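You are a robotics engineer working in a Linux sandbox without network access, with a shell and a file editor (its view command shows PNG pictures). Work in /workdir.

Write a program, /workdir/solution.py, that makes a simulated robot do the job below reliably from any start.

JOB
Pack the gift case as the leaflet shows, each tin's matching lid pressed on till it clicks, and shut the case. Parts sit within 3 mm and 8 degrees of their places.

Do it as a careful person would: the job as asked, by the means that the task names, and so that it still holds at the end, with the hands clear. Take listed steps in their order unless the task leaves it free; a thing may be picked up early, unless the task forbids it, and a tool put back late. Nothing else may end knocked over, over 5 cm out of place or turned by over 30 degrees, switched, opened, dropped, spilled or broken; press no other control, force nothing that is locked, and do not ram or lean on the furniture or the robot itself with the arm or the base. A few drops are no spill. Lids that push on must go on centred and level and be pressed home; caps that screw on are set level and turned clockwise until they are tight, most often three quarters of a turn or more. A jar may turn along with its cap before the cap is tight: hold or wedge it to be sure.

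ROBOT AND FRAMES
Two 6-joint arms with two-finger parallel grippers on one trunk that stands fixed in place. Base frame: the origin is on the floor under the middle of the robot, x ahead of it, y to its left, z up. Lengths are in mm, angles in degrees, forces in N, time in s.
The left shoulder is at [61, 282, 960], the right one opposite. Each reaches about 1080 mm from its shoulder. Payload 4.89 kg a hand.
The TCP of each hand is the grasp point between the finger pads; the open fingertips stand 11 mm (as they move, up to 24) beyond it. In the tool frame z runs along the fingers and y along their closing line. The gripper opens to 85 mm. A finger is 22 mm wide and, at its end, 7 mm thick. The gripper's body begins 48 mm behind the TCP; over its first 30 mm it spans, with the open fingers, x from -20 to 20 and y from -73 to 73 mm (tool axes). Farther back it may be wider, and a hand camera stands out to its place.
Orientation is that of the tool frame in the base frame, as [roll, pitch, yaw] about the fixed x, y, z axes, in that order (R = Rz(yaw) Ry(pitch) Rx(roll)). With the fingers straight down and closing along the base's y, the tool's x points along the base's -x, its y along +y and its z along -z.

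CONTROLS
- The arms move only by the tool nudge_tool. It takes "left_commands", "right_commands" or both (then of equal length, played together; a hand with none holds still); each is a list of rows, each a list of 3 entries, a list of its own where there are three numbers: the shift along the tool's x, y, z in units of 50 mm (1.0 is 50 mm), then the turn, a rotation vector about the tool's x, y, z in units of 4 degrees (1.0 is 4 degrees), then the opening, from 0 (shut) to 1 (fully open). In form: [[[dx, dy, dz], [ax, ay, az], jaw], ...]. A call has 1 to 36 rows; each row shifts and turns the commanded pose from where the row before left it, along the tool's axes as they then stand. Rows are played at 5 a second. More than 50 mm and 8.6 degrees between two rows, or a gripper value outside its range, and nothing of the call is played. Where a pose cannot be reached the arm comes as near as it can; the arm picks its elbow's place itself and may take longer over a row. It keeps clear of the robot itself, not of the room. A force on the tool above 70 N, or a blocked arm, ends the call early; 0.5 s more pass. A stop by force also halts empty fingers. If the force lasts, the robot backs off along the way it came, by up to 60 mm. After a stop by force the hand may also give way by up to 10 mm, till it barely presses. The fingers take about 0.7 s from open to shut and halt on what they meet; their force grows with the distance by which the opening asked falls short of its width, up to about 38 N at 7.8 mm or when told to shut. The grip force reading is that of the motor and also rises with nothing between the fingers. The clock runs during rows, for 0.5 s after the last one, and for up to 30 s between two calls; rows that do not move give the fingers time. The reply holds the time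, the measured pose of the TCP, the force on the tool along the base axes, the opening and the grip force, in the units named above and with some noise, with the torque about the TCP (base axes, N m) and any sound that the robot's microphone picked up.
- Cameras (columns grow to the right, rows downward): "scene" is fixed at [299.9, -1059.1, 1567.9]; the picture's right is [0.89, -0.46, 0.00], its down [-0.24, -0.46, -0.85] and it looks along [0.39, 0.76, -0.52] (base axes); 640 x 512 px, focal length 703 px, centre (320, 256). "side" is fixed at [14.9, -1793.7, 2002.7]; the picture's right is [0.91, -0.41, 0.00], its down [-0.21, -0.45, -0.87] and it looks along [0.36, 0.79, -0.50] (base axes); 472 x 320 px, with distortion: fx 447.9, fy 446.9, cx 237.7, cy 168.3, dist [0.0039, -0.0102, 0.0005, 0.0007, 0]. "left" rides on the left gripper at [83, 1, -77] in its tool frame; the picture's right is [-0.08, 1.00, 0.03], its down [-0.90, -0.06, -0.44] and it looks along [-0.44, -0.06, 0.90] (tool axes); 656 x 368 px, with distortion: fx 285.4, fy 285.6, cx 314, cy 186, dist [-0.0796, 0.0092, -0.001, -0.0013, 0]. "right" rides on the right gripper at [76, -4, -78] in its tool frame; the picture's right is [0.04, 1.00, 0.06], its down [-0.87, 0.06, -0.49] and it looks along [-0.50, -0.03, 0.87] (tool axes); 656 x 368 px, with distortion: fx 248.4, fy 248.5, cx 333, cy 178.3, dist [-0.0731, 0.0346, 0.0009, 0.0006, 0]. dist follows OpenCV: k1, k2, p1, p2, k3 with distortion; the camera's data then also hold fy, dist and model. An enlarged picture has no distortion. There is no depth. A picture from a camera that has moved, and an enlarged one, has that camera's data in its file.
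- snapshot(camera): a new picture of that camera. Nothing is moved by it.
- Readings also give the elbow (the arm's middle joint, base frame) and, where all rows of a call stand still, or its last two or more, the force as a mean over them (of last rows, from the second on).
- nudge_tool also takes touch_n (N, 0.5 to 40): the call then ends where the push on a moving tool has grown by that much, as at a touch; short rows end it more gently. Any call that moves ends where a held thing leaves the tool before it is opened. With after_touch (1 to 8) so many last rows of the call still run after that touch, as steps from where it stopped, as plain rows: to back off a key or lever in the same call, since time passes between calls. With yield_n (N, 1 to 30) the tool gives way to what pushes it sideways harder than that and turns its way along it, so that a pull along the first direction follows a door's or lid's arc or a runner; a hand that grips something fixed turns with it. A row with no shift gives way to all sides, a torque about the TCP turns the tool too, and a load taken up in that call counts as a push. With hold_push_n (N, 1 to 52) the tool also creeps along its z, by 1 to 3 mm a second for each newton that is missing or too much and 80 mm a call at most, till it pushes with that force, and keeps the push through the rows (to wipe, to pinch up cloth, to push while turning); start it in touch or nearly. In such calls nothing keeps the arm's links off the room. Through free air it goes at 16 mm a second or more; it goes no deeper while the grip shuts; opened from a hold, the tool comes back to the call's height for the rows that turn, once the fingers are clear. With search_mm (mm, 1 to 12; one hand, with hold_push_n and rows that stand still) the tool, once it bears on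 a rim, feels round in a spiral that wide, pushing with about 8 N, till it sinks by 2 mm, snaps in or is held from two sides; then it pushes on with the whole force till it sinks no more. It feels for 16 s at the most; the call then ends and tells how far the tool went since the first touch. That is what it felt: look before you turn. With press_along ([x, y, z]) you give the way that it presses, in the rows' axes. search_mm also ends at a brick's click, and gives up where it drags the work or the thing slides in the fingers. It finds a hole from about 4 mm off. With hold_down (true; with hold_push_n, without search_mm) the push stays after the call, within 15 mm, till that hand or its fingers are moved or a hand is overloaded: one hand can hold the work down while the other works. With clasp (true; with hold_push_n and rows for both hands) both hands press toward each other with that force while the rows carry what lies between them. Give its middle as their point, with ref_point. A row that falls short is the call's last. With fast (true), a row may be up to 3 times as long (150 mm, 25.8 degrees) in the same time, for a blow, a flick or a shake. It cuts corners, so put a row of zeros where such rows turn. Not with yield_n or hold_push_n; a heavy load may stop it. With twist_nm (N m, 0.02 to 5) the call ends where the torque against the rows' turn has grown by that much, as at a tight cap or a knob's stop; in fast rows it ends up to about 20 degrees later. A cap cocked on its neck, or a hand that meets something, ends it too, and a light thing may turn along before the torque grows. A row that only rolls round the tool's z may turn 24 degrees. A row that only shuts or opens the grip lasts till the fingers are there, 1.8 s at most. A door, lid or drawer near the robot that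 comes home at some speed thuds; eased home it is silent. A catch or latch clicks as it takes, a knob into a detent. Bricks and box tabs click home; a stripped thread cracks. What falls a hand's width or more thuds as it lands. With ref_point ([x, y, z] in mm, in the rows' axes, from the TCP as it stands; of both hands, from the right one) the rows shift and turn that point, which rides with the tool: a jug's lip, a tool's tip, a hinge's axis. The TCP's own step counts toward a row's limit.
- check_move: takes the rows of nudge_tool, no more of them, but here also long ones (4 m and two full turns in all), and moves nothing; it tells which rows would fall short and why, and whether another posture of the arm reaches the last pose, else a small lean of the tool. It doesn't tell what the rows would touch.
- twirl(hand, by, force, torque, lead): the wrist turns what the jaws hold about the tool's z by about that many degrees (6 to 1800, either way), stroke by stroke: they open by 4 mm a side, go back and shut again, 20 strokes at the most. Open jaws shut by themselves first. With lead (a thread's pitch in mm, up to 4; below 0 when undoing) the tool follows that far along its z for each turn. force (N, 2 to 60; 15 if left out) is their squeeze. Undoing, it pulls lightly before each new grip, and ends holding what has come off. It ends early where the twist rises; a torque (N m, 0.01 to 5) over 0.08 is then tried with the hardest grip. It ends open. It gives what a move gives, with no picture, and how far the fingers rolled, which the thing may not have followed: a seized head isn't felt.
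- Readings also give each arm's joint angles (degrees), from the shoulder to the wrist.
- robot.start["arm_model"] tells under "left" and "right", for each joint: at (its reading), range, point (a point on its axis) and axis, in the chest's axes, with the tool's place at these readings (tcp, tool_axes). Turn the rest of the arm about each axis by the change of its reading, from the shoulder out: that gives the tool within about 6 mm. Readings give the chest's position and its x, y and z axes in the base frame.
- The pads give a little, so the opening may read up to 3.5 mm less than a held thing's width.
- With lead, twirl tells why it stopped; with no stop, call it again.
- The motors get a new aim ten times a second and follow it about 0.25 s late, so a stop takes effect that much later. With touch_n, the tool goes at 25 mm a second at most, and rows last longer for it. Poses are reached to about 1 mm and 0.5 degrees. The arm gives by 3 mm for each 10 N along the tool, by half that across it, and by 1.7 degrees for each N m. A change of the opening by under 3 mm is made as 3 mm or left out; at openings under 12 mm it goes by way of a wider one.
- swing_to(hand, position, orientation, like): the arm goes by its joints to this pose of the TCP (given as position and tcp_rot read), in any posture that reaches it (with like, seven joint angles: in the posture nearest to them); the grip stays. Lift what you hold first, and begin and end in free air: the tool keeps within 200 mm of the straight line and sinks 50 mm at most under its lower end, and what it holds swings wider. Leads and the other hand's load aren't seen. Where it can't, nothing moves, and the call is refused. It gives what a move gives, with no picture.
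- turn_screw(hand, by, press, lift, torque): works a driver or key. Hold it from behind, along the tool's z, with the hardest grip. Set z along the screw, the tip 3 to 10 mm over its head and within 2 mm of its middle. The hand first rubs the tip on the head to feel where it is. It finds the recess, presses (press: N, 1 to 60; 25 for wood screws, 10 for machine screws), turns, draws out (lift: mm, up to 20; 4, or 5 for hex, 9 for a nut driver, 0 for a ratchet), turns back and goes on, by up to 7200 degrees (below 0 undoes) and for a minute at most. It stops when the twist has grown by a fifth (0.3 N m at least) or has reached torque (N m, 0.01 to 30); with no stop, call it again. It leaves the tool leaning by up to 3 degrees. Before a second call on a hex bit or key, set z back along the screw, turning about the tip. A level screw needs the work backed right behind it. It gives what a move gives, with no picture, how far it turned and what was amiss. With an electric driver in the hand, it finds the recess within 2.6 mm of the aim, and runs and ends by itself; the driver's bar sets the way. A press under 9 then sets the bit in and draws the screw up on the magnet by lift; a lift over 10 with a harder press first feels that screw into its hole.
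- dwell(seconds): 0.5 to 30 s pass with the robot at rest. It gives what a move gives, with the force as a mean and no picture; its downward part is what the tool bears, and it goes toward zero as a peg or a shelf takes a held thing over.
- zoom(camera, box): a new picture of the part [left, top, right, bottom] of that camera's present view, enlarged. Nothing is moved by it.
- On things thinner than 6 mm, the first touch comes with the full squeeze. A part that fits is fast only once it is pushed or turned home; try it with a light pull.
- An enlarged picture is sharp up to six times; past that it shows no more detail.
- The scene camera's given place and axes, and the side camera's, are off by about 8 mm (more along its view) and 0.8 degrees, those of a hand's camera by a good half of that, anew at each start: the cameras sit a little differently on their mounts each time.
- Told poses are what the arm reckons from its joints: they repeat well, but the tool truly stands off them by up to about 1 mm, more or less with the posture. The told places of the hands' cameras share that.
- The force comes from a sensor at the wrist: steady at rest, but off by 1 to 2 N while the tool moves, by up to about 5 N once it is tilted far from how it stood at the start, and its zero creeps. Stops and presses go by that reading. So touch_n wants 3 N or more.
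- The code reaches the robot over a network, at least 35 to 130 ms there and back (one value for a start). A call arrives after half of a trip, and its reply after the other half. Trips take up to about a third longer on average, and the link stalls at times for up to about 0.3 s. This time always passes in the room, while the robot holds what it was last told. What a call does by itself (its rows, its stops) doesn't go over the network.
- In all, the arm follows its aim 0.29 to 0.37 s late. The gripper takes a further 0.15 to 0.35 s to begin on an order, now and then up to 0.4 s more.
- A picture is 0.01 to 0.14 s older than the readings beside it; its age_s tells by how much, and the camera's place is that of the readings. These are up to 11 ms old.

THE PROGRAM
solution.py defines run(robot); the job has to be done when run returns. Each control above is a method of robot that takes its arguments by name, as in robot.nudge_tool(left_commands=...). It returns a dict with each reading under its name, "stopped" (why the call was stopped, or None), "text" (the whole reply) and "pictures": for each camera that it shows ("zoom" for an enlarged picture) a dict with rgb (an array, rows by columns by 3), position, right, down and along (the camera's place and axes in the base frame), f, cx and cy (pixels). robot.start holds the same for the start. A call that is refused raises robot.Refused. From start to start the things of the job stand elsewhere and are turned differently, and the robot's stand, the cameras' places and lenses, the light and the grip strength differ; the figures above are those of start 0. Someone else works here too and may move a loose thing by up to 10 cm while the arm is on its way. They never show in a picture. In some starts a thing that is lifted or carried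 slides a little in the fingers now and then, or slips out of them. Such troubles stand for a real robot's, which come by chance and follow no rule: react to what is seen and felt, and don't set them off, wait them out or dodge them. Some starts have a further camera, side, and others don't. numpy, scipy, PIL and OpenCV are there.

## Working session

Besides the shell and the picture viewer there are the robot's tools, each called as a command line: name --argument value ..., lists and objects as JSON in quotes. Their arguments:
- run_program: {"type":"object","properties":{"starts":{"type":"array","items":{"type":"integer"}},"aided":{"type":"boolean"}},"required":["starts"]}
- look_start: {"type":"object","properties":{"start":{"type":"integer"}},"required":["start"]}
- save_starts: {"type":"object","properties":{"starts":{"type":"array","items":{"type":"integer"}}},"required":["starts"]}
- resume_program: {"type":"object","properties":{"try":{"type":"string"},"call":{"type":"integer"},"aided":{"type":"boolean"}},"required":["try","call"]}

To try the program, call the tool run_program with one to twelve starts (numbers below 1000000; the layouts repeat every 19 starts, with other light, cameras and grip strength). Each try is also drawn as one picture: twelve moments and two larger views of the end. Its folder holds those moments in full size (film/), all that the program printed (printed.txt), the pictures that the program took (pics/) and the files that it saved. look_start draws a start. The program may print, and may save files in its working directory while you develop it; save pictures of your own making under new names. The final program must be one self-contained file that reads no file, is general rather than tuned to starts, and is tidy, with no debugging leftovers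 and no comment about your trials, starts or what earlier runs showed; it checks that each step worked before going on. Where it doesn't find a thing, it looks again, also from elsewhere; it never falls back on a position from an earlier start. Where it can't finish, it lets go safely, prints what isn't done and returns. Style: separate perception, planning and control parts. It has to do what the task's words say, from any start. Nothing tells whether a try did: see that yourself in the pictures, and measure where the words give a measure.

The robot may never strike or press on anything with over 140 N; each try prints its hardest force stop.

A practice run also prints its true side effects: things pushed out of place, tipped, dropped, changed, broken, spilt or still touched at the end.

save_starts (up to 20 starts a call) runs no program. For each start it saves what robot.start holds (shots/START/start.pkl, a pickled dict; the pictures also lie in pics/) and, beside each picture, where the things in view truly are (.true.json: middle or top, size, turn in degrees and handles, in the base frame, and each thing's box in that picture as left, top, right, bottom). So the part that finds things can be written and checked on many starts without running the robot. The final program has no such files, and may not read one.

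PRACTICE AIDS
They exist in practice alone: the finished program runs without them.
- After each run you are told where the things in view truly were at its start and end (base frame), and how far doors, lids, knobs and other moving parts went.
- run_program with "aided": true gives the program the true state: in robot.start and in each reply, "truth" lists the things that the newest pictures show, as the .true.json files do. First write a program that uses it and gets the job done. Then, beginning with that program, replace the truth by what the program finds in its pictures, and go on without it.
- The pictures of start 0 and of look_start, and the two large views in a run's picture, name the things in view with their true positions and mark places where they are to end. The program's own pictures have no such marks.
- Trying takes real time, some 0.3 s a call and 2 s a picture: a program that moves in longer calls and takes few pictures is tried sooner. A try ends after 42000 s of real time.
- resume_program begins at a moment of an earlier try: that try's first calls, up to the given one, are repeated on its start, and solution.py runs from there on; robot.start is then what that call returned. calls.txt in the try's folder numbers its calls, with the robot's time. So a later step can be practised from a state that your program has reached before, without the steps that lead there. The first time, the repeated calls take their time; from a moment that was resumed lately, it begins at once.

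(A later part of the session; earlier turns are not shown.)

```bash
cd /workdir && cat src/b_view2.py src/b_view3.py
```

```text
def pad_outline(opening):
    """The edges of both finger pads that a hand's camera sees, in the tool frame."""
    face = [(11, 1.45, 3.3), (11, 6.65, 3.3), (11, 6.65, 37.4), (11, 1.45, 37.4), (11, 1.45, 3.3)]
    rubber = [(8, 0.1, 0), (-11, 0.1, 0), (-11, 0.1, 37)]
    pad = np.concatenate([chain(face, 2.0), chain(rubber, 2.0)]) * [1, 1, -1] + [0, opening / 2, fingertip(opening)]
    return np.concatenate([pad, pad * [1, -1, 1]])


def finger_clouds(opening):
    inner, tip = opening / 2, fingertip(opening)
    pad = [(x, inner + y, tip - z) for x in (-11, 11) for y, z in ((0, 1), (7, 1), (13, 6), (15, 38), (0, 38))]
    link = [(x, y, tip - z) for x in (-20, 20) for y, z in
            ((inner, 39), (inner + 28, 33), (0.6 * inner + 55, 67), (0.3 * inner, 70), (0.8 * inner, 45))]
    return np.array([np.array(cloud) * [1, side, 1] for cloud in (pad, link) for side in (1, -1)])


def case_outline(case, eye, filled=()):
    """The rim and the empty pockets, in the case's frame. Of a wall that faces the eye, the foot shows best."""
    rim = rectangle(CASE_SIZE - 0.5, 0.0)
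    outward = np.trunc(rim.mean(1) / (CASE_SIZE / 2 - 0.5))
    sight = carry(np.linalg.inv(case.pose), eye) / case.scale - rim.mean(1)
    rim[np.sum(sight * outward, 1) > 0.0, :, 2] = -CASE_SIZE[2]
    pieces = {pocket: ring(POCKET_RADIUS, 0.0, pocket, 20) for pocket in POCKETS}
    pieces[TIMER_POCKET] = ring(TIMER_POCKET_RADIUS, 0.0, TIMER_POCKET, 16)
    pieces[SLOT] = rectangle(SLOT_SIZE, 0.0, SLOT)
    empty = [outline for pocket, outline in pieces.items() if pocket not in filled]
    return np.concatenate([rim[rim[:, :, 1].min(1) < rim[:, :, 1].max() - 1.0], *empty]) * case.scale


def lattice(reach, step):
    """Shifts on a grid that reaches so far along x, y and z."""
    axes = [np.arange(-(size // step), size // step + 1) * step for size in reach]
    return np.stack(np.meshgrid(*axes, indexing="ij"), -1).reshape(-1, 3)


def best_of(outline_from, poses, shifts, views, blur):
    scores = scan(outline_from, poses, shifts, views, blur)
    pose, shift = np.unravel_index(np.argmax(scores), scores.shape)
    return scores.max(), shifted(poses[pose], shifts[shift])


def support(views, outlines, pose):
    """The share of the outlines that lies on edges."""
    weights = [nearest_edges(view, carry(np.linalg.inv(view.pose) @ pose, outline), 0.8)[2]
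               for view, outline in zip(views, outlines)]
    return np.concatenate(weights).sum() / (sum(map(len, weights)) + 5.0)


def alignment(views, outlines, pose):
    """How far the clear edges under the outlines run along them rather than across."""
    values = []
    for view, outline in zip(views, outlines):
        middle, _, doubled = crossing(view.project(carry(pose, outline)))
        edges = view.soft_edges(0.5 * view.pixels_per_mm(pose[:3, 3]))
        values.extend(np.sum(sample(edges, middle)[:, :2] * doubled, 1))
    return max(sum(values), 0.0) / (len(values) + 5.0)


class HandCamera:
    """A camera on a hand. How it sits on its mount is measured from the fingers and the case."""

    def __init__(self, picture, tool):
        self.told = np.linalg.inv(tool) @ camera_frame(picture)
        self.mount, self.foam = np.zeros(6), np.ones(3)
        self.pads = self.pad_view = None

    def view(self, picture, opening):
        tool = camera_frame(picture) @ np.linalg.inv(self.told)
        return View(picture, self.mount, self.foam, carry(tool, finger_clouds(opening)))

    def find_pads(self, pictures, opening):
        """Find the fingers in the mean of some pictures, where all else is washed out."""
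        self.mount[:] = 0.0
        self.pads = pad_outline(opening)
        self.pad_view = View({**pictures[0], "rgb": np.mean([picture["rgb"] for picture in pictures], 0)}, self.mount)
        self.pad_view.told = self.told
        shifts = lattice((21.0, 21.0, 18.0), 1.5) * [1, 1, 2] @ self.told[:3, :3].T
        _, tool = best_of(lambda eye: self.pads, np.eye(4)[None], shifts, [self.pad_view], 0.7)
        self.mount[:3] = -tool[:3, 3] @ self.told[:3, :3]

    def find_foam(self, case, views):
        """Measure the colour that the insert has to this camera."""
        spots = carry(case.pose, np.array([(x, y, 0) for x in (-99, -33, 33, 99) for y in (-38, 25, 87)]) * case.scale)
        colours = [sample(view.rgb, view.project(spots))[view.sees(spots, case.walls())] for view in views]
        self.foam[:] = np.median(np.concatenate(colours), axis=0)


def find_case(views):
    """A rough place for the empty case: its outline is tried on the darkest patches of the bench."""
    grid = grid_over(WORK_SPACE, np.mean(WORK_SPACE[2]), 10.0)
    seen = np.array([view.sees(grid) for view in views])
    colours = np.array([sample(view.rgb, view.project(grid)) for view in views])
    paleness = colours[..., 1] + 2.0 * np.abs(colours[..., 1] - colours[..., 0])
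    paleness = cv2.blur(((paleness * seen).sum(0) + 100.0) / (seen.sum(0) + 0.3), (17, 17))
    nominal = case_outline(Case(np.eye(4), 1.0), UP)
    turns = turned("z", np.arange(0.0, 360.0, 5.0)[:, None])
    found = []
    for _ in range(3):
        spot = grid[np.unravel_index(np.argmin(paleness), paleness.shape)]
        paleness[np.linalg.norm(grid - spot, axis=-1) < 120.0] = np.inf
        view = max(views, key=lambda view: view.sees(nominal.mean(1) + spot).mean() + unit(view.eye - spot)[2])

        def on_ray(point, height):
            return view.eye + (point - view.eye) * (height - view.eye[2]) / (point[2] - view.eye[2])

        _, pose = max((best_of(lambda eye: nominal[::2], frame(on_ray(spot, height), turns), lattice((50, 50, 0), 5.0),
                               [view], 3.0) for height in np.arange(*WORK_SPACE[2], 20.0)), key=lambda hit: hit[0])
        to_camera = np.linalg.inv(view.pose) @ pose
        pose = stepped(pose, fit([view], [nominal], lambda step: [stepped(to_camera, step)],
                                 np.array([5.0, 5.0, 15.0, 0.0, 0.0, 3.0]), 4.0))
        for scale in np.arange(0.85, 1.15, 0.01):
            case = Case(frame(view.eye + (pose[:3, 3] - view.eye) * scale, pose[:3, :3]), scale)
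            found.append((scan(lambda eye: nominal * scale, case.pose[None], np.zeros((1, 3)), views, 3.0).max(), case))
    return max(found, key=lambda hit: hit[0])[1]


def calibrate(case, cameras, views):
    """Fit the case's place and scale together with both mounts. Returns the outline's support."""
    whole = {view: case_outline(case, view.eye) for view in views}
    shown = {view: view.shown(whole[view], case.pose, case.walls()) for view in views}
    views, outlines = zip(*[(view, shown[view]) for view in views if len(shown[view]) > len(whole[view]) / 4])

    def placements(step):
        for camera, first, change in zip(cameras, mounts, step[7:19].reshape(2, 6)):
            camera.mount[:] = first + change
        pose = stepped(case.pose, step) @ np.diag([1.0 + step[6]] * 3 + [1.0])
        places = [np.linalg.inv(view.pose) @ shifted(pose, slack) for view, slack in zip(views, step[19:].reshape(-1, 3))]
        return places + [np.linalg.inv(camera.pad_view.pose) for camera in cameras]

    mounts = [camera.mount.copy() for camera in cameras]
    spread = np.array([5, 5, 10, 0, 0, 2, 0.03] + [2, 2, 3, 0.5, 0.5, 0.5] * 2 + [0.2] * 3 * len(views))
    slacks = [best_of(lambda eye: part, case.pose[None], lattice((16, 16, 0), 1.0), [view], 1.5)[1] - case.pose
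              for view, part in zip(views, outlines)]
    guess = np.concatenate([np.zeros(19), *(slack[:3, 3] for slack in slacks)])
    step = fit([*views, *(camera.pad_view for camera in cameras)], [*outlines, *(camera.pads for camera in cameras)],
               placements, spread, 2.0, guess)
    placements(step)
    case.pose, case.scale = stepped(case.pose, step), case.scale * (1.0 + step[6])
    return support(views, [part * (1.0 + step[6]) for part in outlines], case.pose)


# The match from which a part counts as still there, as found in a search, and as found beyond doubt.
PRESENT, FOUND, CERTAIN = 0.3, 0.36, 0.55
# How far a part's pose may be off along and about the base's axes.
UNMOVED = (0.7, 0.7, 0.2, 0.0, 0.0, 1.0)
RESTING = (3.0, 3.0, 0.2, 0.0, 0.0, 5.0)
ANYHOW = (2.0, 2.0, 2.0, 8.0, 8.0, 8.0)
BETWEEN_PADS = (5.0, 0.3, 5.0, 0.2, 6.0, 0.2)
# Round parts are drums (radius, low, high) with rings (radius, z) on their ends.
DRUMS = {"tin": [(23.0, -21.5, 21.2)], "lid": [(25.5, -6.0, 4.5)], "infuser": [(23.0, -22.0, 21.8)],
         "timer": [(12.0, 20.0, 24.6), (12.0, -24.6, -20.0)]}
RINGS = {"tin": [(19.7, 23.0)], "lid": [(20.6, 6.0), (23.5, -6.0)], "infuser": [(22.0, 22.0)], "timer": []}
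FINE_SIGHT = 280.0
SCOOP_HALF = [(8.0, -9.0), (16.0, -4.0), (16.0, 9.0), (13.0, 9.0), (13.0, -2.5), (7.0, -6.0)]
SCOOP_PROFILE = np.array(SCOOP_HALF + [(-y, z) for y, z in SCOOP_HALF[::-1]] + SCOOP_HALF[:1])
SCOOP_EDGES = np.concatenate([chain([(-60, y, z), (60, y, z)], 12.0) for y, z in SCOOP_PROFILE[1:]]
                             + [chain([(x, y, z) for y, z in SCOOP_PROFILE]) for x in (-60, 60)])


def scoop_outline(eye):
    """Those edges of the scoop that none of its faces hides."""
    middle = SCOOP_EDGES.mean(1)[:, None]
    ray = eye - middle
    corner = (SCOOP_PROFILE[:-1] - middle[..., 1:]) @ [1, -1j]
    face, sight = np.diff(SCOOP_PROFILE, axis=0) @ [1, 1j], ray[..., 1:] @ [1, 1j]
    on_ray, on_face = np.array([(corner * face).imag, (corner * sight).imag]) / ((sight.conj() * face).imag + 1e-9)
    hit = (on_ray > 1e-4) & (on_face > 0) & (on_face < 1) & (np.abs(middle[..., 0] + on_ray * ray[..., 0]) < 60)
    return SCOOP_EDGES[~hit.any(1)]


def part_outline(part, eye):
    """The edges of a part that show from the eye, both in the part's frame."""
    eye = eye / part.scale
    if not part.is_round:
        return scoop_outline(eye) * part.scale
    pieces = [drum(*shape, eye) for shape in DRUMS[part.kind]]
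    if part.kind != "lid" or np.linalg.norm(eye) < FINE_SIGHT:
        pieces += [ring(radius, z) for radius, z in RINGS[part.kind] if unit(eye - UP * z)[2] * np.sign(z) > 0.3]
    return np.concatenate(pieces) * part.scale


def part_hull(part):
    """Points all over a part's outside, in its frame."""
    points = lattice((1.0, 1.0, 1.0), 1.0)
    if part.is_round:
        points[:, :2] = unit(points[:, :2])
    else:
        points = np.concatenate([points * [share, 1.0, 1.0] for share in (0.33, 0.67, 1.0)])
    return np.unique(points, axis=0) * part.size / 2


def part_rotations(part):
    """The ways in which a part may be turned; of a round one, those with its top not down."""
    if not part.is_round:
        return turned("xyz", list(itertools.product((0, -50, 50, 180), range(-24, 25, 8), range(0, 180, 6))))
    return turned("yz", [(lean, heading) for lean in range(0, 91, 15) for heading in
                         np.linspace(0.0, 360.0, 1 + round(23 * np.sin(np.radians(lean))), endpoint=False)])


def part_surface(part):
    """Patches of a part's surface as (points, normals, colour), in the part's frame."""
    radius, top = PART_SIZE[part.kind][1] / 2, PART_SIZE[part.kind][2] / 2
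    around = ring(1.0, 0.0, count=12).mean(1)

    def wall(heights, colour, inset=0.0):
        return [((around * (radius - inset) + UP * z) * part.scale, around, colour) for z in heights]

    def end(side, colour):
        return [((around * radius * 0.6 + UP * side * top) * part.scale, UP * side, colour)]

    if part.kind == "tin":
        return wall((0.0, 13.0, 17.0), part.colour) + end(1, "foil") + end(-1, part.colour)
    if part.kind == "lid":
        return wall((0.0,), part.colour) + end(1, part.colour) + end(-1, part.colour)
    if part.kind == "infuser":
        return wall((0.0,), "foil") + end(1, "steel") + end(-1, "foil")
    if part.kind == "timer":
        return wall((-12.0,), "sand", 9.0) + end(1, "wooden") + end(-1, "wooden")
    spine = np.linspace([-54.0, 0.0, 1.0], [54.0, 0.0, 1.0], 12) * part.scale
    return [(spine, normal, "wooden") for normal in np.roll(around[::3], 1, axis=1)]


def colour_match(part, pose, views, solids):
    """The share of the part's surface in sight that has the colour it should have."""
    agreeing, total = 0.0, 0.5
    for view, (points, normals, colour) in itertools.product(views, part_surface(part)):
        points = carry(pose, points)
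        facing = np.sum(unit(view.eye - points) * (normals @ pose[:3, :3].T), 1)
        weight = np.maximum(facing - 0.15, 0.0) * view.sees(points, solids)
        agreeing += weight @ sample(view.likeness(colour), view.project(points))
        total += weight.sum()
    return agreeing / total


def shown_outlines(part, pose, views, solids):
    return [view.shown(part_outline(part, carry(np.linalg.inv(pose), view.eye)), pose, solids) for view in views]


def fit_part(part, pose, views, solids, spread, axes=np.eye(3), by_colour=True):
    """Refine a part's pose, which may change by about spread along and about the axes. Returns match and pose."""
    shifts = lattice(2.0 * np.array(spread[:3]), 1.2) @ axes.T
    _, pose = best_of(lambda eye: part_outline(part, eye), pose[None], shifts, views, 0.7)
    pivot = frame(pose[:3, 3], axes)
    within = np.linalg.inv(pivot) @ pose
    to_cameras = np.linalg.inv([view.pose for view in views])
    step = fit(views, shown_outlines(part, pose, views, solids),
               lambda step: to_cameras @ stepped(pivot, step) @ within, np.array(spread), 1.2)
    pose = stepped(pivot, step) @ within
    outlines = shown_outlines(part, pose, views, solids)
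    colours = min(1.0, colour_match(part, pose, views, solids) / 0.7) if by_colour else 1.0
    return np.sqrt(support(views, outlines, pose) * alignment(views, outlines, pose)) * colours, pose


def best(hits):
    return max(hits, key=lambda hit: hit[0], default=(0.0, None))


def promise(part, places, views):
    """For each place, how much of the part's colour and how many edges the views show around it."""
    total, seen = np.zeros((2, len(places)))
    for view in views:
        blur = 0.3 * part.size[1] * view.pixels_per_mm(np.append(view.eye[:2], places[0, 2]))
        edges = np.maximum(np.linalg.norm(view.clear_edges, axis=2) - 0.4, 0.0)
        colour, edges = (cv2.GaussianBlur(image, (0, 0), blur) for image in (view.likeness(part.colour), edges))
        pixels = view.project(places)
        total += sample(colour * edges / (edges + 0.03) * view.open, pixels)
        seen += sample(view.open, pixels)
    return total / (seen + 0.5)


def grid_over(region, height, step):
    axes = [np.arange(low, high, step) for low, high in region[:2]]
    return np.stack(np.meshgrid(*axes, height, indexing="ij"), -1)[:, :, 0]


class Search:
    """The search for one part among the things whose places are known."""

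    def __init__(self, part, bench):
        self.part, self.table, self.solids = part, bench.case.table, bench.screens(part)
        grid = grid_over(WORK_SPACE, self.table, 2.0)
        relief = np.max([thing.height_over(grid) for thing in [bench.case, *bench.others(part, True)]], axis=0)
        self.relief = cv2.erode(relief.astype(np.float32), np.ones((3, 3)))
        self.ruled_out = []

    def heights(self, points):
        """How far above the bench a thing comes to rest at the points."""
        cells = (points[..., :2] - np.array(WORK_SPACE)[:2, 0]) / 2.0
        return sample(self.relief, cells[..., ::-1], cv2.INTER_NEAREST)

    def tiles(self, places, views):
        """The promising ones of the places in groups, each with the nearest views that show it."""
        scores = promise(self.part, places, views)
        for pose in self.ruled_out:
            scores[np.linalg.norm(places[:, :2] - pose[:2, 3], axis=1) < 20.0] = 0.0
        likeliest = np.argsort(-scores)[:6000]
        places = places[likeliest[scores[likeliest] > 0.15 * scores.max()]]
        for tile in np.unique(places[:, :2] // 50.0, axis=0):
            group = places[np.all(places[:, :2] // 50.0 == tile, axis=1)]
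            near = [view for view in views if view.sees(group).mean() > 0.2]
            if near:
                yield group, sorted(near, key=lambda view: np.linalg.norm(view.eye - group.mean(0)))[:4]

    def try_out(self, rotations, places, views):
        """The best rough score and pose among the rotations at the places."""
        score, pose = best_of(lambda eye: part_outline(self.part, eye), frame(places.mean(0), rotations),
                              places - places.mean(0), views, 2.0)
        return score * colour_match(self.part, pose, views, self.solids), pose, views

    def refine(self, hits, spread):
        return best(fit_part(self.part, pose @ flip, views, self.solids, spread)
                    for _, pose, views in sorted(hits, key=lambda hit: -hit[0])[:6] for flip in (np.eye(4), OVERTURN))

    def on_bench(self, rest, views, region):
        """The best match and pose for the part resting so on the bench, or the other way up."""
        headings = np.arange(0.0, 1.0 if self.part.is_round and rest[2, 2] > 0.5 else 180.0, 6.0)
        places = grid_over(region, self.table + self.part.half_height(rest), 4.0).reshape(-1, 3)
        foot = ring(0.4 * self.part.size.min(), 0.0, count=6)[:, 0]
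        places = places[self.heights(places[:, None] + foot).max(1) < 1.0]
        tiles = self.tiles(places, views) if len(places) else []
        return self.refine([self.try_out(turned("z", headings[:, None]) @ rest, *tile) for tile in tiles], RESTING)

    def on_things(self, views, region):
        """The best match and pose for the part lying in any way in the case or on other things."""
        part = self.part
        places = grid_over(region, self.table, 4.0 if part.is_round else 6.0).reshape(-1, 3)
        around = self.heights(places[:, None] + lattice((0.5 * part.size.max(),) * 2 + (0.0,), part.size.max() / 6.1))
        places[:, 2] += (around.mean(1) + around.max(1) + part.size[2]) / 2
        places, hits = places[around.max(1) > 1.0], []
        for group, near in self.tiles(places, views) if len(places) else []:
            tries = []
            for rotation in part_rotations(part):
                points = group[:, None] + part_hull(part) @ rotation.T
                rested = group + UP * (self.table + self.heights(points) - points[..., 2]).max(1)[:, None]
                sunk = rested[:, None] - UP * np.arange(-2.0, 9.0 if part.kind == "lid" else 3.0, 4.0)[:, None]
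                tries.append(self.try_out(rotation[None], sunk.reshape(-1, 3), near))
            hits += sorted(tries, key=lambda hit: -hit[0])[:3]
        return self.refine(hits, ANYHOW)

    def anywhere(self, views, region=WORK_SPACE):
        """The best match and pose for the part, however it lies; the likelier ways count for more."""
        match, pose = best(self.on_bench(turned("y", lean), views, region) for lean in (0.0, 90.0))
        propped = self.on_things(views, region)
        return propped if propped[0] > 1.1 * match else (match, pose)
```

```bash
cd /workdir && cat src/b_view4.py src/b_view5.py src/c_plan.py src/c_plan2.py
```

```text
# The leaflet, measured in the millimetres of its picture of the case from above.
SHEET_SIZE = np.array([780.0, 590.0, 12.0])
SHEET_MIDDLE = np.array([-240.0, 168.0, 0.0])
SHEET_FOOT = -122.0
SHEET_LEAN = 55.0
INKS = {"blue": "blue", "yellow": "ochre", "red": "red", "green": "green"}


def blobs(view, colour):
    """The rays to the patches of a colour, and the patches' sizes in pixels."""
    _, _, stats, centres = cv2.connectedComponentsWithStats((view.likeness(colour) > 0.4).astype(np.uint8))
    areas = stats[:, cv2.CC_STAT_AREA]
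    compact = (areas > 25) & (areas < 4000) & (areas > 0.5 * stats[:, 2] * stats[:, 3])
    return list(zip(view.rays(centres)[compact], np.sqrt(areas[compact])))


def leaflet_guesses(view, table, colours):
    """Frames, scales and pockets with which patches of the colours would be lids in the leaflet's plan."""
    layouts = np.array(list(itertools.permutations(POCKETS, len(colours))))
    centred = layouts - layouts.mean(1, keepdims=True)
    rotations = turned("xz", [(SHEET_LEAN, yaw) for yaw in range(-150, -29, 3)])
    for patches in itertools.product(*(blobs(view, colour) for colour in colours)):
        rays, sizes = (np.array(column) for column in zip(*patches))
        if sizes.max() > 1.8 * sizes.min() or np.ptp(rays, axis=0).max() * view.focal[0] > 5.0 * sizes.max():
            continue
        local = rays @ rotations
        flat = local[..., :2] / np.maximum(-local[..., 2:], 0.05)
        spots = (flat - flat.mean(1, keepdims=True))[:, None]
        gain = np.maximum(np.sum(spots * centred, (2, 3)) / np.sum(centred ** 2, (1, 2)), 1e-9)
        misses = np.abs(spots / gain[..., None, None] - centred).max((2, 3))
        for layout in np.flatnonzero(misses.min(0) < 5.0):
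            turn = np.argmin(misses[:, layout])
            middle = rotations[turn] @ np.append(flat[turn].mean(0) - gain[turn, layout] * layouts[layout].mean(0), -1.0)
            distance = (table - view.eye[2]) / (middle[2] + rotations[turn, 2, 1] * SHEET_FOOT * gain[turn, layout])
            yield frame(view.eye + middle * distance, rotations[turn]), gain[turn, layout] * distance, layouts[layout]


def read_leaflet(views, table):
    """The match, and the pocket of each colour together with the sheet, from the plan on the leaflet."""
    scoop = [(x, y) for x in np.arange(-50, 51, 20) + SLOT[0] for y in (SLOT[1] - 7, SLOT[1] + 7)]
    readings = []
    for view in views:
        for pose, scale, layout in leaflet_guesses(view, table, INKS.values()):
            def mean_at(image, spots):
                return sample(image * view.open, view.project(carry(pose, np.pad(spots, ((0, 0), (0, 1))) * scale))).mean()

            def greyness(pocket):
                return mean_at(view.likeness("foil") * view.rgb[..., 1], ring(10.0, 0.0, pocket)[:, 0, :2])

            pockets = dict(zip(INKS, map(tuple, layout.tolist())))
            pockets["steel"], pockets["white"] = sorted(set(POCKETS) - set(pockets.values()), key=greyness)
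            foam = mean_at(view.rgb[..., 1], [(-33.0, 25.0), (33.0, 25.0)]) + 1.0
            steel, white = greyness(pockets["steel"]) + 1.0, greyness(pockets["white"])
            match = (mean_at(view.likeness("ochre"), scoop + [TIMER_POCKET] * 4) * (0.35 < scale < 0.8)
                     * ramp(steel / foam, 1.2, 1.5) * ramp(white / steel, 1.05, 1.2))
            readings.append((match, (pockets, Solid(pose @ frame(SHEET_MIDDLE * scale), SHEET_SIZE * scale))))
    return best(readings)


def cover_angle(case, views):
    """How far the cover stands open."""
    rims = np.concatenate([rectangle(CASE_SIZE, z, (0.0, -CASE_SIZE[1] / 2)) for z in (0.0, COVER_DEPTH)]) * case.scale
    angles = np.arange(20.0, 135.0, 0.5)
    hinges = np.array([case.hinge(angle) for angle in angles])
    return angles[np.argmax(scan(lambda eye: rims, hinges, np.zeros((1, 3)), views, 1.5))]


def packed_outline(case, packed, view, solids):
    """What a view shows of the case and the parts in it, in the case's frame."""
    seated = {part: Solid(case.seat(part), part.size, part.is_round) for part in packed}
    solids = [*solids, *case.walls()]
    pieces = [view.shown(case_outline(case, view.eye, [part.pocket for part in packed]), case.pose,
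                         [*solids, *seated.values()])]
    for part, solid in seated.items():
        screens = [*solids, case.body(), *(seated[other] for other in packed if other is not part)]
        pieces.append(carry(np.linalg.inv(case.pose) @ solid.pose, shown_outlines(part, solid.pose, [view], screens)[0]))
    return np.concatenate(pieces)


def refit_case(bench, views, solids=(), reach=0.0, turn=0.0):
    """The support and the pose of the partly packed case, which may have moved by reach and turn."""
    case, packed = replace(bench.case), [part for part in bench.parts if part.packed]
    local = Case(np.eye(4), case.scale)
    tops = [carry(local.seat(part), part_outline(part, 1000.0 * UP)) for part in packed]

    def outline_from(eye):
        return np.concatenate([case_outline(local, eye, [part.pocket for part in packed]), *tops])[::2]

    for step in (4.0, 1.0) if reach else ():
        turns = case.pose @ frame([0, 0, 0], turned("z", np.arange(-turn, turn + 0.1, step / 2)[:, None]))
        _, case.pose = best_of(outline_from, turns, lattice((reach, reach, 0.0), step), views, 0.6 * step)
        reach, turn = 5.0, 2.0
    outlines = [packed_outline(case, packed, view, solids) for view in views]
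    to_cameras = np.linalg.inv([view.pose for view in views]) @ case.pose
    pose = stepped(case.pose, fit(views, outlines, lambda step: stepped(to_cameras, step),
                                  np.array([0.5, 0.5, 0.1, 0.0, 0.0, 0.1]), 1.0))
    return support(views, outlines, pose), pose


def measure_hold(part, tool, hold, view):
    """The match and the hold of a part that may have slid and turned between the pads."""
    hits = []
    for pitch, likelihood in ((0.0, 1.0), (-10.0, 0.87), (10.0, 0.87)):
        guess = stepped(tool, [0.0, 0.0, 0.0, 0.0, pitch, 0.0]) @ np.linalg.inv(hold)
        match, pose = fit_part(part, guess, [view], [], BETWEEN_PADS, tool[:3, :3], by_colour=False)
        hits.append((match * likelihood, np.linalg.inv(pose) @ tool))
    return best(hits)


def right_way_up(part, pose, views, solids):
    return pose


# =============================================================================
# Planning
# =============================================================================

FULL_OPENING = 85.0
LINK_RADIUS = 46.0


class ArmModel:
    """Reach and bulk of one arm, in the posture with the elbow up and the wrist down."""

    def __init__(self, model, chest, camera):
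        points, axes = np.array(model["point"]) + chest, np.array(model["axis"])
        wrist = points[5] + axes[5] * ((points[6] - points[5]) @ axes[5])
        self.base = points[0]
        self.upper = np.linalg.norm(np.cross(points[3] - points[1], axes[1]))
        self.fore = np.linalg.norm(np.cross(points[4] - points[3], axes[1]))
        self.offset = (wrist - self.base) @ axes[1]
        self.link = np.linalg.norm(wrist - points[5])
        self.hand = np.linalg.norm(np.array(model["tcp"]) + chest - wrist)
        self.camera = camera

    def posture(self, poses):
        """For tool frames: whether they are in reach, the last joint's angle, and the joints' places."""
        along = poses[:, :3, 2]
        wrist = poses[:, :3, 3] - self.hand * along
        spread = np.maximum(np.linalg.norm((wrist - self.base)[:, :2], axis=1), 150.0)
        heading = np.radians(heading_of(wrist - self.base)) - np.arcsin(self.offset / spread)
        ahead = np.stack([np.cos(heading), np.sin(heading), 0.0 * heading], -1)
        aside = np.cross(UP, ahead)
        link = unit(np.cross(along, aside))
        knuckle = wrist - self.link * link
        forearm_end = knuckle - self.offset * aside
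        span = forearm_end - self.base
        stretch = np.linalg.norm(span, axis=1)
        foot = (stretch ** 2 + self.upper ** 2 - self.fore ** 2) / (2 * stretch)
        rise = np.sqrt(np.maximum(self.upper ** 2 - foot ** 2, 0.0))
        elbow = self.base + unit(span) * foot[:, None] + np.cross(unit(span), aside) * rise[:, None]
        roll = np.degrees(np.arctan2(-np.sum(poses[:, :3, 1] * link, 1), -np.sum(poses[:, :3, 0] * link, 1)))
        in_reach = ((stretch < self.upper + self.fore - 7.0) & (np.sum(span * ahead, 1) > 220.0)
                    & (np.abs(roll) < 166.0) & (np.abs(np.sum(along * aside, 1)) < 0.92)
                    & (np.abs(heading) < 1.4))
        return in_reach, roll, (elbow, forearm_end, knuckle, wrist)

    def hand_balls(self, opening):
        """Balls (x, y, z, radius) in the tool frame that stand for the hand and its camera."""
        inner, tip = opening / 2, fingertip(opening)
        finger = [(x, inner + y, tip - z, 0.0) for x in (-11.0, 0.0, 11.0)
                  for y, z in ((0, 0), (7, 0), (13, 6), (0, 18), (13, 20), (14, 34))]
        finger += [(x, inner + 5, tip - 45, 8.0) for x in (-13.0, 13.0)]
        finger += [(0.0, inner + 18, tip - 46, 15.0), (0.0, 0.6 * inner + 37, tip - 67, 16.0),
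                   (0.0, 0.22 * inner + 52, tip - 89, 16.0), (0.0, 20.0, -72.0, 24.0)]
        body = [(0.0, 0.0, -108.0, 43.0), (0.0, 0.0, -138.0, 44.0), (55.0, 0.0, -105.0, 14.0),
                (-44.0, 0.0, -82.0, 22.0), (-44.0, 0.0, -105.0, 22.0),
                (*carry(self.camera, [0.0, 0.0, -16.0]), 25.0)]
        body += [(0.0, 0.0, -z, LINK_RADIUS) for z in (170.0, 200.0, 230.0, 260.0)]
        return np.vstack([finger, np.array(finger) * [1, -1, 1, 1], body])

    def clearance(self, poses, balls, solids):
        """The least gap between arm and solids for each tool frame; -inf where out of reach."""
        in_reach, _, joints = self.posture(poses)
        gaps = np.full(len(poses), -np.inf)
        links = [np.linspace(a[in_reach], b[in_reach], count, axis=1)
                 for a, b, count in zip(joints, joints[1:], (12, 5, 4))]
        centres = np.concatenate([carry(poses[in_reach], balls[:, :3])] + links, axis=1)
        radii = np.full(centres.shape[1], LINK_RADIUS)
        radii[:len(balls)] = balls[:, 3]
        gaps[in_reach] = np.min([(solid.distance(centres) - radii).min(1) for solid in solids], axis=0)
        return gaps

    def sweep(self, start, end, step, turn):
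        """Tool frames from start to end, turning the way round that the wrist allows."""
        ends = np.array([start, end])
        yaw, tilt, slope = tool_angles(ends)
        roll = self.posture(ends)[1]
        state = np.column_stack([ends[:, :3, 3], roll + wrap(yaw - roll), tilt, slope])
        change = state[1] - state[0]
        count = int(max(np.linalg.norm(change[:3]) / step, np.linalg.norm(change[3:]) / turn)) + 1
        states = np.linspace(state[0], state[1], count + 1)[1:]
        return frame(states[:, :3], tool_rotation(*states[:, 3:].T))


def route(model, start, goal, balls, solids, via=None):
    """Waypoints from start to goal on which the arm keeps clear of the solids, or None."""
    ends = np.array([start, goal])
    end_gaps = np.nan_to_num(model.clearance(ends, balls, solids), neginf=0.0)

    def are_clear(poses):
        away = np.linalg.norm(poses[:, None, :3, 3] - ends[:, :3, 3], axis=2)
        margins = np.minimum((end_gaps - 2.0 + 0.1 * away).min(1), ROUTE_MARGIN)
        return model.clearance(poses, balls, solids) >= margins

    def is_free(a, b):
        return are_clear(model.sweep(a, b, 15.0, 5.0)).all()

    def length(waypoints):
        places = np.array([start, *waypoints])[:, :3, 3]
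        return np.linalg.norm(np.diff(places, axis=0), axis=1).sum() + 2.0 * places[:, 2].max()

    if via is not None:
        return [via, goal] if is_free(start, via) and is_free(via, goal) else None
    if is_free(start, goal):
        return [goal]
    random = np.random.default_rng(0)
    direct = np.array([start, *model.sweep(start, goal, 30.0, 10.0)])
    for spread in (60.0, 130.0, 220.0, 330.0):
        shifts = random.uniform([-1.2, -1.0, 0.0], [0.8, 1.0, 1.0], (80, 3)) * spread
        vias = shifted(random.choice(direct, 80), shifts)
        vias = vias[are_clear(vias)]
        outward = [via for via in vias if is_free(start, via)]
        inward = [via for via in vias if is_free(via, goal)]
        ways = [[a, goal] if np.array_equal(a, b) else [a, b, goal] for a in outward for b in inward]
        for way in sorted(ways, key=length)[:80]:
            if len(way) == 2 or is_free(way[0], way[1]):
                return way
    return None


# How far the fingertips reach down a part's side.
GRIP_DEPTH = {"tin": 19.0, "lid": 10.4, "infuser": 17.0, "timer": 21.0, "scoop": 7.6}
RELEASE_GAP = 3.0
CARRY_GAP = 11.0
DRAG, TIPPING = 50.0, 18.0
PAD_HALF_WIDTH = 11.0
# Ways to draw a part out where it cannot rise straight, as run over rise in the case's axes.
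RETREATS = [(0.0, 0.7, 0.0), (0.7, 0.0, 0.0), (-0.7, 0.0, 0.0), (0.0, -0.7, 0.0), (0.0, 1.8, 0.0)]


@dataclass
class Access:
    """A tool frame at a part, the shift from there up into free air, and the opening on that way."""
    cost: float
    tool: np.ndarray
    way: np.ndarray
    opening: float

    @property
    def hover(self):
        return shifted(self.tool, self.way)


@dataclass
class Transfer:
    """How an arm takes a part, with the tool's frame in the part's as the hold, and where it sets it down."""
    cost: float
    side: str
    pick: Access
    hold: np.ndarray
    place: Access = None


def cheapest(plans):
    return min((plan for plan in plans if plan), key=lambda plan: plan.cost, default=None)


def alike(part, pose, step=10.0):
    """The frames in which the part looks as it does in this one."""
    return pose @ frame([0, 0, 0], turned("z", np.arange(0.0, 360.0, step if part.is_round else 180.0)[:, None]))


def part_balls(part, hold, radius=0.0):
    """Balls round a held part, in the tool frame."""
    rims = [ring(part.size[0] / 2, z, count=12) if part.is_round else rectangle(part.size, z, spacing=30.0)
            for z in (-part.size[2] / 2, part.size[2] / 2)]
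    return np.pad(carry(np.linalg.inv(hold), np.concatenate(rims)[:, 0]), ((0, 0), (0, 1)), constant_values=radius)


def tip_at(point, rotation, opening, cornering):
    """The tool frame with its fingertips' lowest part at the point: their edge, or in a tilt their corner."""
    rise = rotation[..., 2, 0]
    across = -PAD_HALF_WIDTH * np.clip(rise * cornering, -1.0, 1.0)
    anchor = rotation[..., 0] * across[..., None] + rotation[..., 2] * fingertip(opening)
    anchor[..., 2] = rotation[..., 2, 2] * fingertip(opening) - PAD_HALF_WIDTH * np.abs(rise)
    return frame(point - anchor, rotation)


def holds(part):
    """Ways to hold a part by its upper end, best first: costs and tool frames in the part's frame."""
    depths = [(1.0, 1.5, 0.0), (1.0, 0.0, 25.0), (0.6, 1.5, 40.0)]
    found = []
    for tilt, (depth, cornering, cost), along in itertools.product(
            range(-60, 51, 5), depths, [0] if part.is_round else [0, -25, 25]):
        point = np.array([along, 0.0, part.size[2] / 2 - depth * GRIP_DEPTH[part.kind] * part.scale])
        found.append((cost + abs(tilt) + abs(along), tip_at(point, tool_rotation(0.0, tilt), part.size[1], cornering)))
    return sorted(found, key=lambda hold: hold[0])


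def access(model, bench, part, poses, hold, gap=RELEASE_GAP, retreats=()):
    """The best way for the hand to and from a part in one of the poses, or None."""
    opening = part.size[1] + 2 * gap
    opened = model.hand_balls(opening)
    hand = np.unique(np.vstack([opened, model.hand_balls(part.size[1])]), axis=0)
    laden = np.vstack([hand, part_balls(part, hold, -4.0)])
    tools = poses @ hold
    for solids in (bench.floors(), bench.uprights()):
        tools = tools[model.clearance(tools, hand, solids) > 0.8]
    for lean in [np.zeros(3), *retreats] if len(tools) else []:
        way = (UP + lean) * bench.lift(part, poses[0])
        path = np.concatenate([shifted(tools, way * share) for share in np.linspace(0.0, 1.0, 10) ** 1.5])

        def room(balls, solids):
            return model.clearance(path, balls, solids).reshape(-1, len(tools)).min(0)

        to_parts, to_uprights = room(laden, bench.others(part)), room(laden, bench.uprights())
        costs = (5.0 * np.maximum(9.0 - to_parts, 0.0) + 2.0 * np.maximum(18.0 - to_uprights, 0.0)
                 + 0.03 * np.abs(model.posture(tools)[1]) + 300.0 * np.abs(tools[:, 2, 1])
                 + 20.0 * np.linalg.norm(lean) + 4.0 * (8.0 - gap))
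        costs[(to_parts < 1.0) | (to_uprights < 3.0)] = np.inf
        if lean.any():
            costs[(room(opened, [part.solid()]) < 3.0) | (room(hand, bench.floors()) < 0.8)] = np.inf
        if np.isfinite(costs.min()):
            return Access(costs.min(), tools[np.argmin(costs)], way, opening)
    return None


def takings(models, bench, part, roughly=False, by_foot=False):
    """The ways to take a part where it lies, best hold first. Roughly, the scoop may sit rolled in the fingers."""
    slopes = [[0.0], [-7.0], [7.0], [-14.0], [14.0], [-20.0], [20.0]] if roughly and not part.is_round else [[0.0]]
    poses = (alike(part, part.pose)[:, None] @ frame([0, 0, 0], turned("x", slopes))).reshape(-1, 4, 4)
    retreats = RETREATS @ bench.case.pose[:3, :3].T
    for cost, hold in holds(part):
        hold = OVERTURN @ hold if by_foot else hold
        for side, model in models.items():
            pick = cheapest(access(model, bench, part, poses, hold, gap, retreats) for gap in (8.0, 3.5))
            if pick:
                yield Transfer(cost, side, pick, hold)


def plan_transfer(models, bench, part, ways, targets):
    """The best of the ways to take a part for bringing it to one of the targets, or None."""
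    chosen = None
    for taking in ways:
        if chosen and taking.cost > chosen.cost - 30.0:
            break
        place = access(models[taking.side], bench, part, targets, taking.hold)
        if place:
            chosen = cheapest([chosen, replace(taking, cost=taking.cost + taking.pick.cost + place.cost, place=place)])
    return chosen


def free_spots(bench, part):
    """Roomy spots on the bench, those first that both arms reach with ease."""
    spots = lattice((400.0, 800.0, 0.0), 20.0) + [np.mean(WORK_SPACE[0]), 0.0, bench.case.table + 10.0]
    spots = spots[[cv2.pointPolygonTest(bench.extent, spot[:2].tolist(), True) > 15.0 for spot in spots]]
    solids = [bench.case.body(), *bench.uprights(), *bench.others(part)]
    room = np.min([solid.distance(spots + UP * rise) for rise in (0.0, 100.0, 200.0) for solid in solids], axis=0)
    room -= part.size[0] / 2
    costs = np.hypot(spots[:, 0] - 700.0, spots[:, 1]) + 5.0 * np.maximum(70.0 - room, 0.0)
    costs[room < 20.0] = np.inf
    for _ in range(12):
        if np.isfinite(costs.min()):
            spot = spots[np.argmin(costs)]
            costs[np.linalg.norm(spots - spot, axis=1) < 70.0] = np.inf
            yield spot[:2]


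def resting(bench, part, spot, rotation=np.eye(3)):
    """The poses of a part that rests so on the bench, at all headings."""
    turns = turned("z", np.arange(0.0, 360.0, 15.0)[:, None]) @ rotation
    return frame([*spot, bench.case.table + part.half_height(rotation)], turns)


def plan_packing(models, bench, part):
    """The transfer that takes a part to its seat in one hold, or None."""
    return plan_transfer(models, bench, part, takings(models, bench, part), alike(part, bench.case.seat(part)))


def plan_relay(models, bench, part):
    """A transfer to a better spot on the bench, or None: upright if that can be, else after a first quarter turn."""
    upward = part.pose[2, 2]
    quarter_turns = turned("y", [[90.0], [-90.0]])
    for upright in [True] * bool(upward > -0.3) + [False] * bool(upward < 0.9):
        ways = takings(models, bench, part, roughly=True, by_foot=not upright and upward < 0.0)
        for spot in free_spots(bench, part):
            ways, unused = itertools.tee(ways)
            standing = resting(bench, part, spot)
            lying = np.concatenate([resting(bench, part, spot, turn) for turn in quarter_turns])
            if part.kind == "lid":
                lying = shifted(lying, -0.6 * TIPPING * UP)
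            first = plan_transfer(models, bench, part, unused, standing if upright else lying)
            if first and part.kind == "lid" and not upright:
                return first
            if first:
                then, moved = supposing(bench, part, first.place.tool @ np.linalg.inv(first.hold))
                targets = alike(part, bench.case.seat(part)) if upright else standing
                if plan_transfer(models, then, moved, takings(models, then, moved), targets):
                    return first
    return None


def plan_rest(model, bench, part, hold):
    """Where a held part is set down on the bench, upright if the hold allows, or None."""
    for lean, spot in itertools.product((0.0, 90.0, -90.0, 180.0), free_spots(bench, part)):
        place = access(model, bench, part, shifted(resting(bench, part, spot, turned("y", lean)), 3.0 * UP), hold)
        if place:
            return place
    return None


def supposing(bench, part, pose):
    """The bench and the part as they would be with the part in that pose."""
    moved = replace(part, pose=pose)
    return replace(bench, parts=[moved if other is part else other for other in bench.parts]), moved


def tool_choices(least_tilt, most_tilt):
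    yaw, tilt = (grid.ravel() for grid in np.meshgrid(np.arange(-180.0, 180.0, 10.0),
                                                      np.arange(least_tilt, most_tilt + 1.0, 5.0)))
    return yaw, tilt, tool_rotation(yaw, tilt)


def plan_look(model, bench, point, distance, heading, lean):
    """A tool frame that shows the point from a distance, leaning about so far toward the heading, or None."""
    yaw, tilt, rotations = tool_choices(-30.0, 35.0)
    tools = frame(point - rotations @ carry(model.camera, [0.0, -0.1 * distance, distance]), rotations)
    eyes = (tools @ model.camera)[:, :3, 3]
    hidden = np.mean([bench.case.cover().hides(eyes, point + shift) for shift in lattice((25, 25, 0), 25.0)], axis=0)
    costs = np.abs(wrap(yaw - heading)) + 2.0 * np.abs(tilt - lean) + 150.0 * hidden
    costs[model.clearance(tools, model.hand_balls(FULL_OPENING), bench.surroundings()) < ROUTE_MARGIN + 5.0] = np.inf
    return tools[np.argmin(costs)] if np.isfinite(costs.min()) else None
```

```bash
cd /workdir && cat src/c_plan3.py src/d_control.py
```

```text
@dataclass
class Stroke:
    """Tool frames for empty fingers: one in free air, the one where they set to work, and their way on from there."""
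    cost: float
    side: str
    tools: np.ndarray


def plan_touch(models, bench, point, shifts, solids, present):
    """A stroke of shut fingertips through the point plus each shift, as upright as they can be, or None."""
    yaw, tilt, rotations = tool_choices(-45.0, 50.0)
    yaw, tilt = np.concatenate([yaw, yaw]), np.concatenate([tilt, 1.3 * tilt])
    rotations = np.concatenate([rotations, tool_rotation(yaw[:len(rotations)], 0.0, tilt[:len(rotations)])])
    tools = shifted(tip_at(point, rotations, 0.0, 12.0), np.array(shifts)[:, None])
    strokes = []
    for side, model in models.items():
        room = np.min([model.clearance(frames, model.hand_balls(0.0), solids) for frames in tools], axis=0)
        costs = (np.abs(tilt) + 0.1 * np.abs(wrap(yaw - tool_angles(present[side])[0]))
                 + 0.02 * apart(present[side], tools[0, 0]) + 2.0 * np.maximum(15.0 - room, 0.0))
        costs[(room < 2.0) | ~model.posture(shifted(tools[1], -20.0 * UP))[0]] = np.inf
        strokes += [Stroke(costs.min(), side, tools[:, np.argmin(costs)])] * bool(np.isfinite(costs.min()))
    return cheapest(strokes)


def plan_drag(models, bench, part, present):
    """A stroke on a flat part's top that draws it out from under the open cover, or None."""
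    def awkwardness(direction):
        end = part.pose[:3, 3] + DRAG * direction
        room = min(solid.distance(end) for solid in [bench.sheet, *bench.others(part)]) - part.size[0] / 2
        inside = cv2.pointPolygonTest(bench.extent, end[:2].tolist(), True)
        return 3.0 * max(25.0 - room, 0.0) + 2.0 * max(-inside, 0.0) - 60.0 * direction @ bench.case.pose[:3, 1]

    direction = min(turned("z", np.arange(-60.0, 61.0, 15.0)[:, None]) @ bench.case.pose[:3, 1], key=awkwardness)
    point = part.pose[:3, 3] + UP * part.half_height(part.pose) + 0.25 * part.size[1] * direction * part.is_round
    shifts = [UP * bench.lift(part, part.pose) + DRAG * direction, np.zeros(3), DRAG * direction]
    return plan_touch(models, bench, point, shifts, [*bench.floors(), *bench.uprights(), *bench.others(part)], present)


def plan_shutting(models, bench):
    """A stroke of open fingers astride the cover's upper edge that leads it nearly down, or None."""
    case = bench.case
    hinges = np.array([case.hinge(angle) for angle in np.arange(case.cover_angle + 4.5, 13.0, -3.0)])
    strokes = []
    for across, askew, facing, tilt, slope in itertools.product(
            (0.0, -45.0, 45.0, -80.0, 80.0), (0, -15, 15), (1, -1), range(-40, 41, 10), range(-24, 25, 8)):
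        rotation = tool_rotation(heading_of(facing * case.pose[:3, 0]) + askew, tilt, slope)
        pad = [0.0, facing * FULL_OPENING / 2, fingertip(FULL_OPENING) - 18.0]
        edge = carry(hinges, np.array([across, -CASE_SIZE[1], COVER_DEPTH]) * case.scale)
        tools = frame(np.vstack([edge[0] - 50.0 * rotation[:, 2], edge, edge[-1] + 30.0 * UP]) - rotation @ pad, rotation)
        strokes += [Stroke(0.2 * abs(across) + abs(askew) + 0.5 * abs(tilt) + abs(slope), side, tools)
                    for side, model in models.items() if model.posture(tools)[0].all()]
    return next((stroke for stroke in sorted(strokes, key=lambda stroke: stroke.cost)
                 if leads_by_fingers(models[stroke.side], bench, stroke.tools)), None)


def leads_by_fingers(model, bench, tools):
    """Whether the hand comes in clear of the cover and then meets it with nothing but the fingers."""
    hand, pushed = model.hand_balls(FULL_OPENING), replace(bench.case)
    if (model.clearance(tools, hand, [bench.sheet, slab(bench.skyline)]).min() < 8.0
            or model.clearance(model.sweep(tools[0], tools[1], 8.0, 5.0), hand, [pushed.cover()]).min() < 6.0):
        return False
    for tool in tools[:, None]:
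        for _ in range(12):
            pushed.cover_angle -= 0.5 * (model.clearance(tool, hand, [pushed.cover()])[0] < 0.0)
        if model.clearance(tool, hand[hand[:, 2] < fingertip(FULL_OPENING) - 50.0], [pushed.cover()])[0] < 6.0:
            return False
    return True


def lowered(model, bench, part, balls, poses):
    """The tool frames of a carry, each as low as what lies under and beside the hand and its load allows."""
    drops = np.arange(0.0, 120.0, 4.0)
    tried = shifted(poses[:, None], -drops[:, None] * UP).reshape(-1, 4, 4)
    room = model.clearance(tried, balls, [*bench.floors(), *bench.uprights(), *bench.others(part, True)])
    free = np.cumprod(room.reshape(len(poses), -1) > CARRY_GAP, axis=1).sum(1)
    drop = np.pad(drops[np.maximum(free - 1, 0)], 1, mode="edge")
    return shifted(poses, -np.min([drop[:-2], drop[1:-1], drop[2:]], axis=0)[:, None] * UP)


def plan_carry(model, bench, part, balls, start, hover, goal):
    """Tool frames on which a load goes out toward hover and on to the goal, or None.

    It goes round other parts rather than over them, and no higher than it must.
    """
    ways = [route(model, hover, goal, balls, bench.surroundings())]
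    middle = model.sweep(hover, goal, 10.0, 3.0)
    middle, aside = middle[len(middle) // 2], unit(np.cross(goal[:3, 3] - hover[:3, 3], UP))
    for offset in (-40.0, 40.0, -90.0, 90.0, -150.0, 150.0) if apart(hover, goal) > 100.0 else ():
        via = shifted(middle, aside * offset)
        if cv2.pointPolygonTest(bench.extent, via[:2, 3].tolist(), True) > 20.0:
            ways.append(route(model, hover, goal, balls, bench.surroundings(), via))
    chosen, least = None, np.inf
    for way in filter(None, ways):
        corners = [start, hover, *way]
        poses = np.concatenate([model.sweep(a, b, 14.0, 6.0) for a, b in zip(corners, corners[1:])])
        poses = lowered(model, bench, part, balls, poses)
        steps = np.linalg.norm(np.diff(poses[:, :3, 3], axis=0), axis=1)
        cost = steps @ (poses[1:, 2, 3] - bench.case.table - 0.6 * part.size[2])
        if cost < least:
            chosen, least = poses, cost
    return chosen


def plan_rise(model, bench, tool, balls, load):
    """The shift that takes a hand from among the things up into free air, straight if that can be."""
    height = bench.skyline + 9.0 - np.min(carry(tool, balls[:, :3])[:, 2] - balls[:, 3])
    ways = (UP + [np.zeros(3), *RETREATS] @ bench.case.pose[:3, :3].T) * max(height, 0.0)

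    def room(way):
        path = shifted(tool, np.linspace(0.0, 1.0, 7)[:, None] * way)
        gaps = [model.clearance(path, balls, solids) for solids in (bench.uprights(), bench.others(load, True))]
        return sum(min(gap.min() + 1.0, gap[0], 3.0) for gap in np.maximum(gaps, -100.0))

    return max(ways, key=room)


# =============================================================================
# Control
# =============================================================================

TOUCH_FORCE = 6.0
FULL_SQUEEZE = 8.5


class Trouble(Exception):
    """A step did not work out."""


class DeadEnd(Trouble):
    """There is no step to take as things lie."""


class Arm:
    """One arm with its hand and its camera. While it has a load, hold is the tool's frame in the load's."""

    def __init__(self, robot, side):
        self.robot, self.side, self.reading = robot, side, robot.start
        self.jaw = min(1.0, self.opening / FULL_OPENING)
        self.sounds = ""
        self.load = self.hold = None
        self.camera = HandCamera(robot.start["pictures"][side], self.pose)
        self.model = ArmModel(robot.start["arm_model"][side], np.array(robot.start["chest position"]), self.camera.told)

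    @property
    def pose(self):
        return frame(self.reading[self.side + "_position"], turned("xyz", self.reading[self.side + "_tcp_rot"]))

    @property
    def opening(self):
        return self.reading[self.side + "_opening"]

    def balls(self):
        hand = self.model.hand_balls(self.opening)
        return np.vstack([hand, part_balls(self.load, self.hold)]) if self.load else hand

    def picture(self):
        return self.robot.snapshot(camera=self.side)["pictures"][self.side]

    def look(self):
        return self.camera.view(self.picture(), self.opening)

    def look_closely(self, point, reach):
        """An enlarged view of all that lies within reach of a point."""
        whole = self.robot.start["pictures"][self.side]
        view = self.camera.view(whole, self.opening)
        view.told = self.pose @ self.camera.told
        size = np.array(view.rgb.shape[1::-1])
        half = size * min(reach * view.pixels_per_mm(point) / size.min(), 0.49)
        middle = np.clip(view.project(point), half, size - half)
        box = np.concatenate([middle - half, middle + half]).round().astype(int).tolist()
        return self.camera.view(self.robot.zoom(camera=self.side, box=box)["pictures"]["zoom"], self.opening)

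    def play(self, poses, **options):
        """Go through the tool frames, one a row. Returns why the move was stopped, or None."""
        rows = []
        for before, after in zip([self.pose, *poses], poses):
            step = np.linalg.inv(before) @ after
            turn = Rotation.from_matrix(step[:3, :3]).as_rotvec(degrees=True)
            rows.append([(step[:3, 3] / 50.0).tolist(), (turn / 4.0).tolist(), self.jaw])
        for first in range(0, len(rows), 36):
            self.reading = self.robot.nudge_tool(**{self.side + "_commands": rows[first:first + 36]}, **options)
            self.sounds += str(self.reading.get("heard", ""))
            stopped = self.reading["stopped"]
            if self.load and ("left the tool" in str(stopped) or not self.grips(self.load)):
                self.load.pose, self.load = self.pose @ np.linalg.inv(self.hold), None
                raise Trouble("it slipped out of the fingers")
            if stopped:
                return stopped
        return None

    def move(self, *waypoints):
        """Go along straight lines through the waypoints, with a soft start and end."""
        step = 20.0 if self.load else 40.0
        poses = [self.pose]
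        for waypoint in waypoints:
            poses += list(self.model.sweep(poses[-1], waypoint, step, 6.0))
        poses[-1:] = self.model.sweep(poses[-2], poses[-1], step / 2, 3.0)
        poses[1:2] = self.model.sweep(poses[0], poses[1], step / 2, 3.0)
        if self.play(poses[1:] + poses[-1:]) or self.settle(poses[-1], 2.5) > 8.0:
            raise Trouble("the arm did not get where it was to go")

    def settle(self, pose, tolerance):
        """Make up for what the arm is off a pose, less the half millimetre that sticking joints overshoot."""
        for _ in range(3):
            miss = self.pose[:3, 3] - pose[:3, 3]
            aim = shifted(pose, 0.5 * miss / max(np.linalg.norm(miss), 1.0))
            if np.linalg.norm(miss) < tolerance or self.play([*self.model.sweep(self.pose, aim, 15.0, 3.0), aim]):
                break
        return apart(self.pose, pose)

    def feel(self, pose, step=5.0):
        """Go slowly toward a pose. Returns whether something was met on the way."""
        return bool(self.play([*self.model.sweep(self.pose, pose, step, 1.5), pose], touch_n=TOUCH_FORCE))

    def insert(self, pose, depth):
        """Lower the load to a pose, lined up before the last depth of the way. Returns whether it rests there."""
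        entry = shifted(pose, UP * (depth + 3.0))
        met = self.feel(entry)
        if not met:
            self.settle(entry, 0.45)
            met = self.feel(shifted(pose, -8.0 * UP), 2.5)
        return met and abs(self.pose[2, 3] - pose[2, 3]) < 4.5

    def push_down(self, force, shift=np.zeros(3)):
        """Bear down with a force, and keep it up over a shift."""
        poses = [self.pose] * 3 + list(self.model.sweep(self.pose, shifted(self.pose, shift), 3.0, 3.0))
        self.play(poses, hold_push_n=force, press_along=(-self.pose[2, :3]).tolist())

    def set_opening(self, width):
        if abs(width - self.jaw * FULL_OPENING) > 0.5:
            self.jaw = float(np.clip(width / FULL_OPENING, 0.0, 1.0))
            self.play([self.pose] * 2)

    def grips(self, part):
        return -5.0 < self.opening - part.size[1] < 2.5

    def grip(self, part, hold):
        opened = self.opening
        self.set_opening(part.size[1] - FULL_SQUEEZE)
        if not self.grips(part):
            self.set_opening(opened)
            raise Trouble("the fingers did not get hold of it")
        self.load, self.hold = part, hold

    def release(self):
        part, self.load = self.load, None
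        part.pose = self.pose @ np.linalg.inv(self.hold)
        self.set_opening(part.size[1] + 2 * RELEASE_GAP)
```

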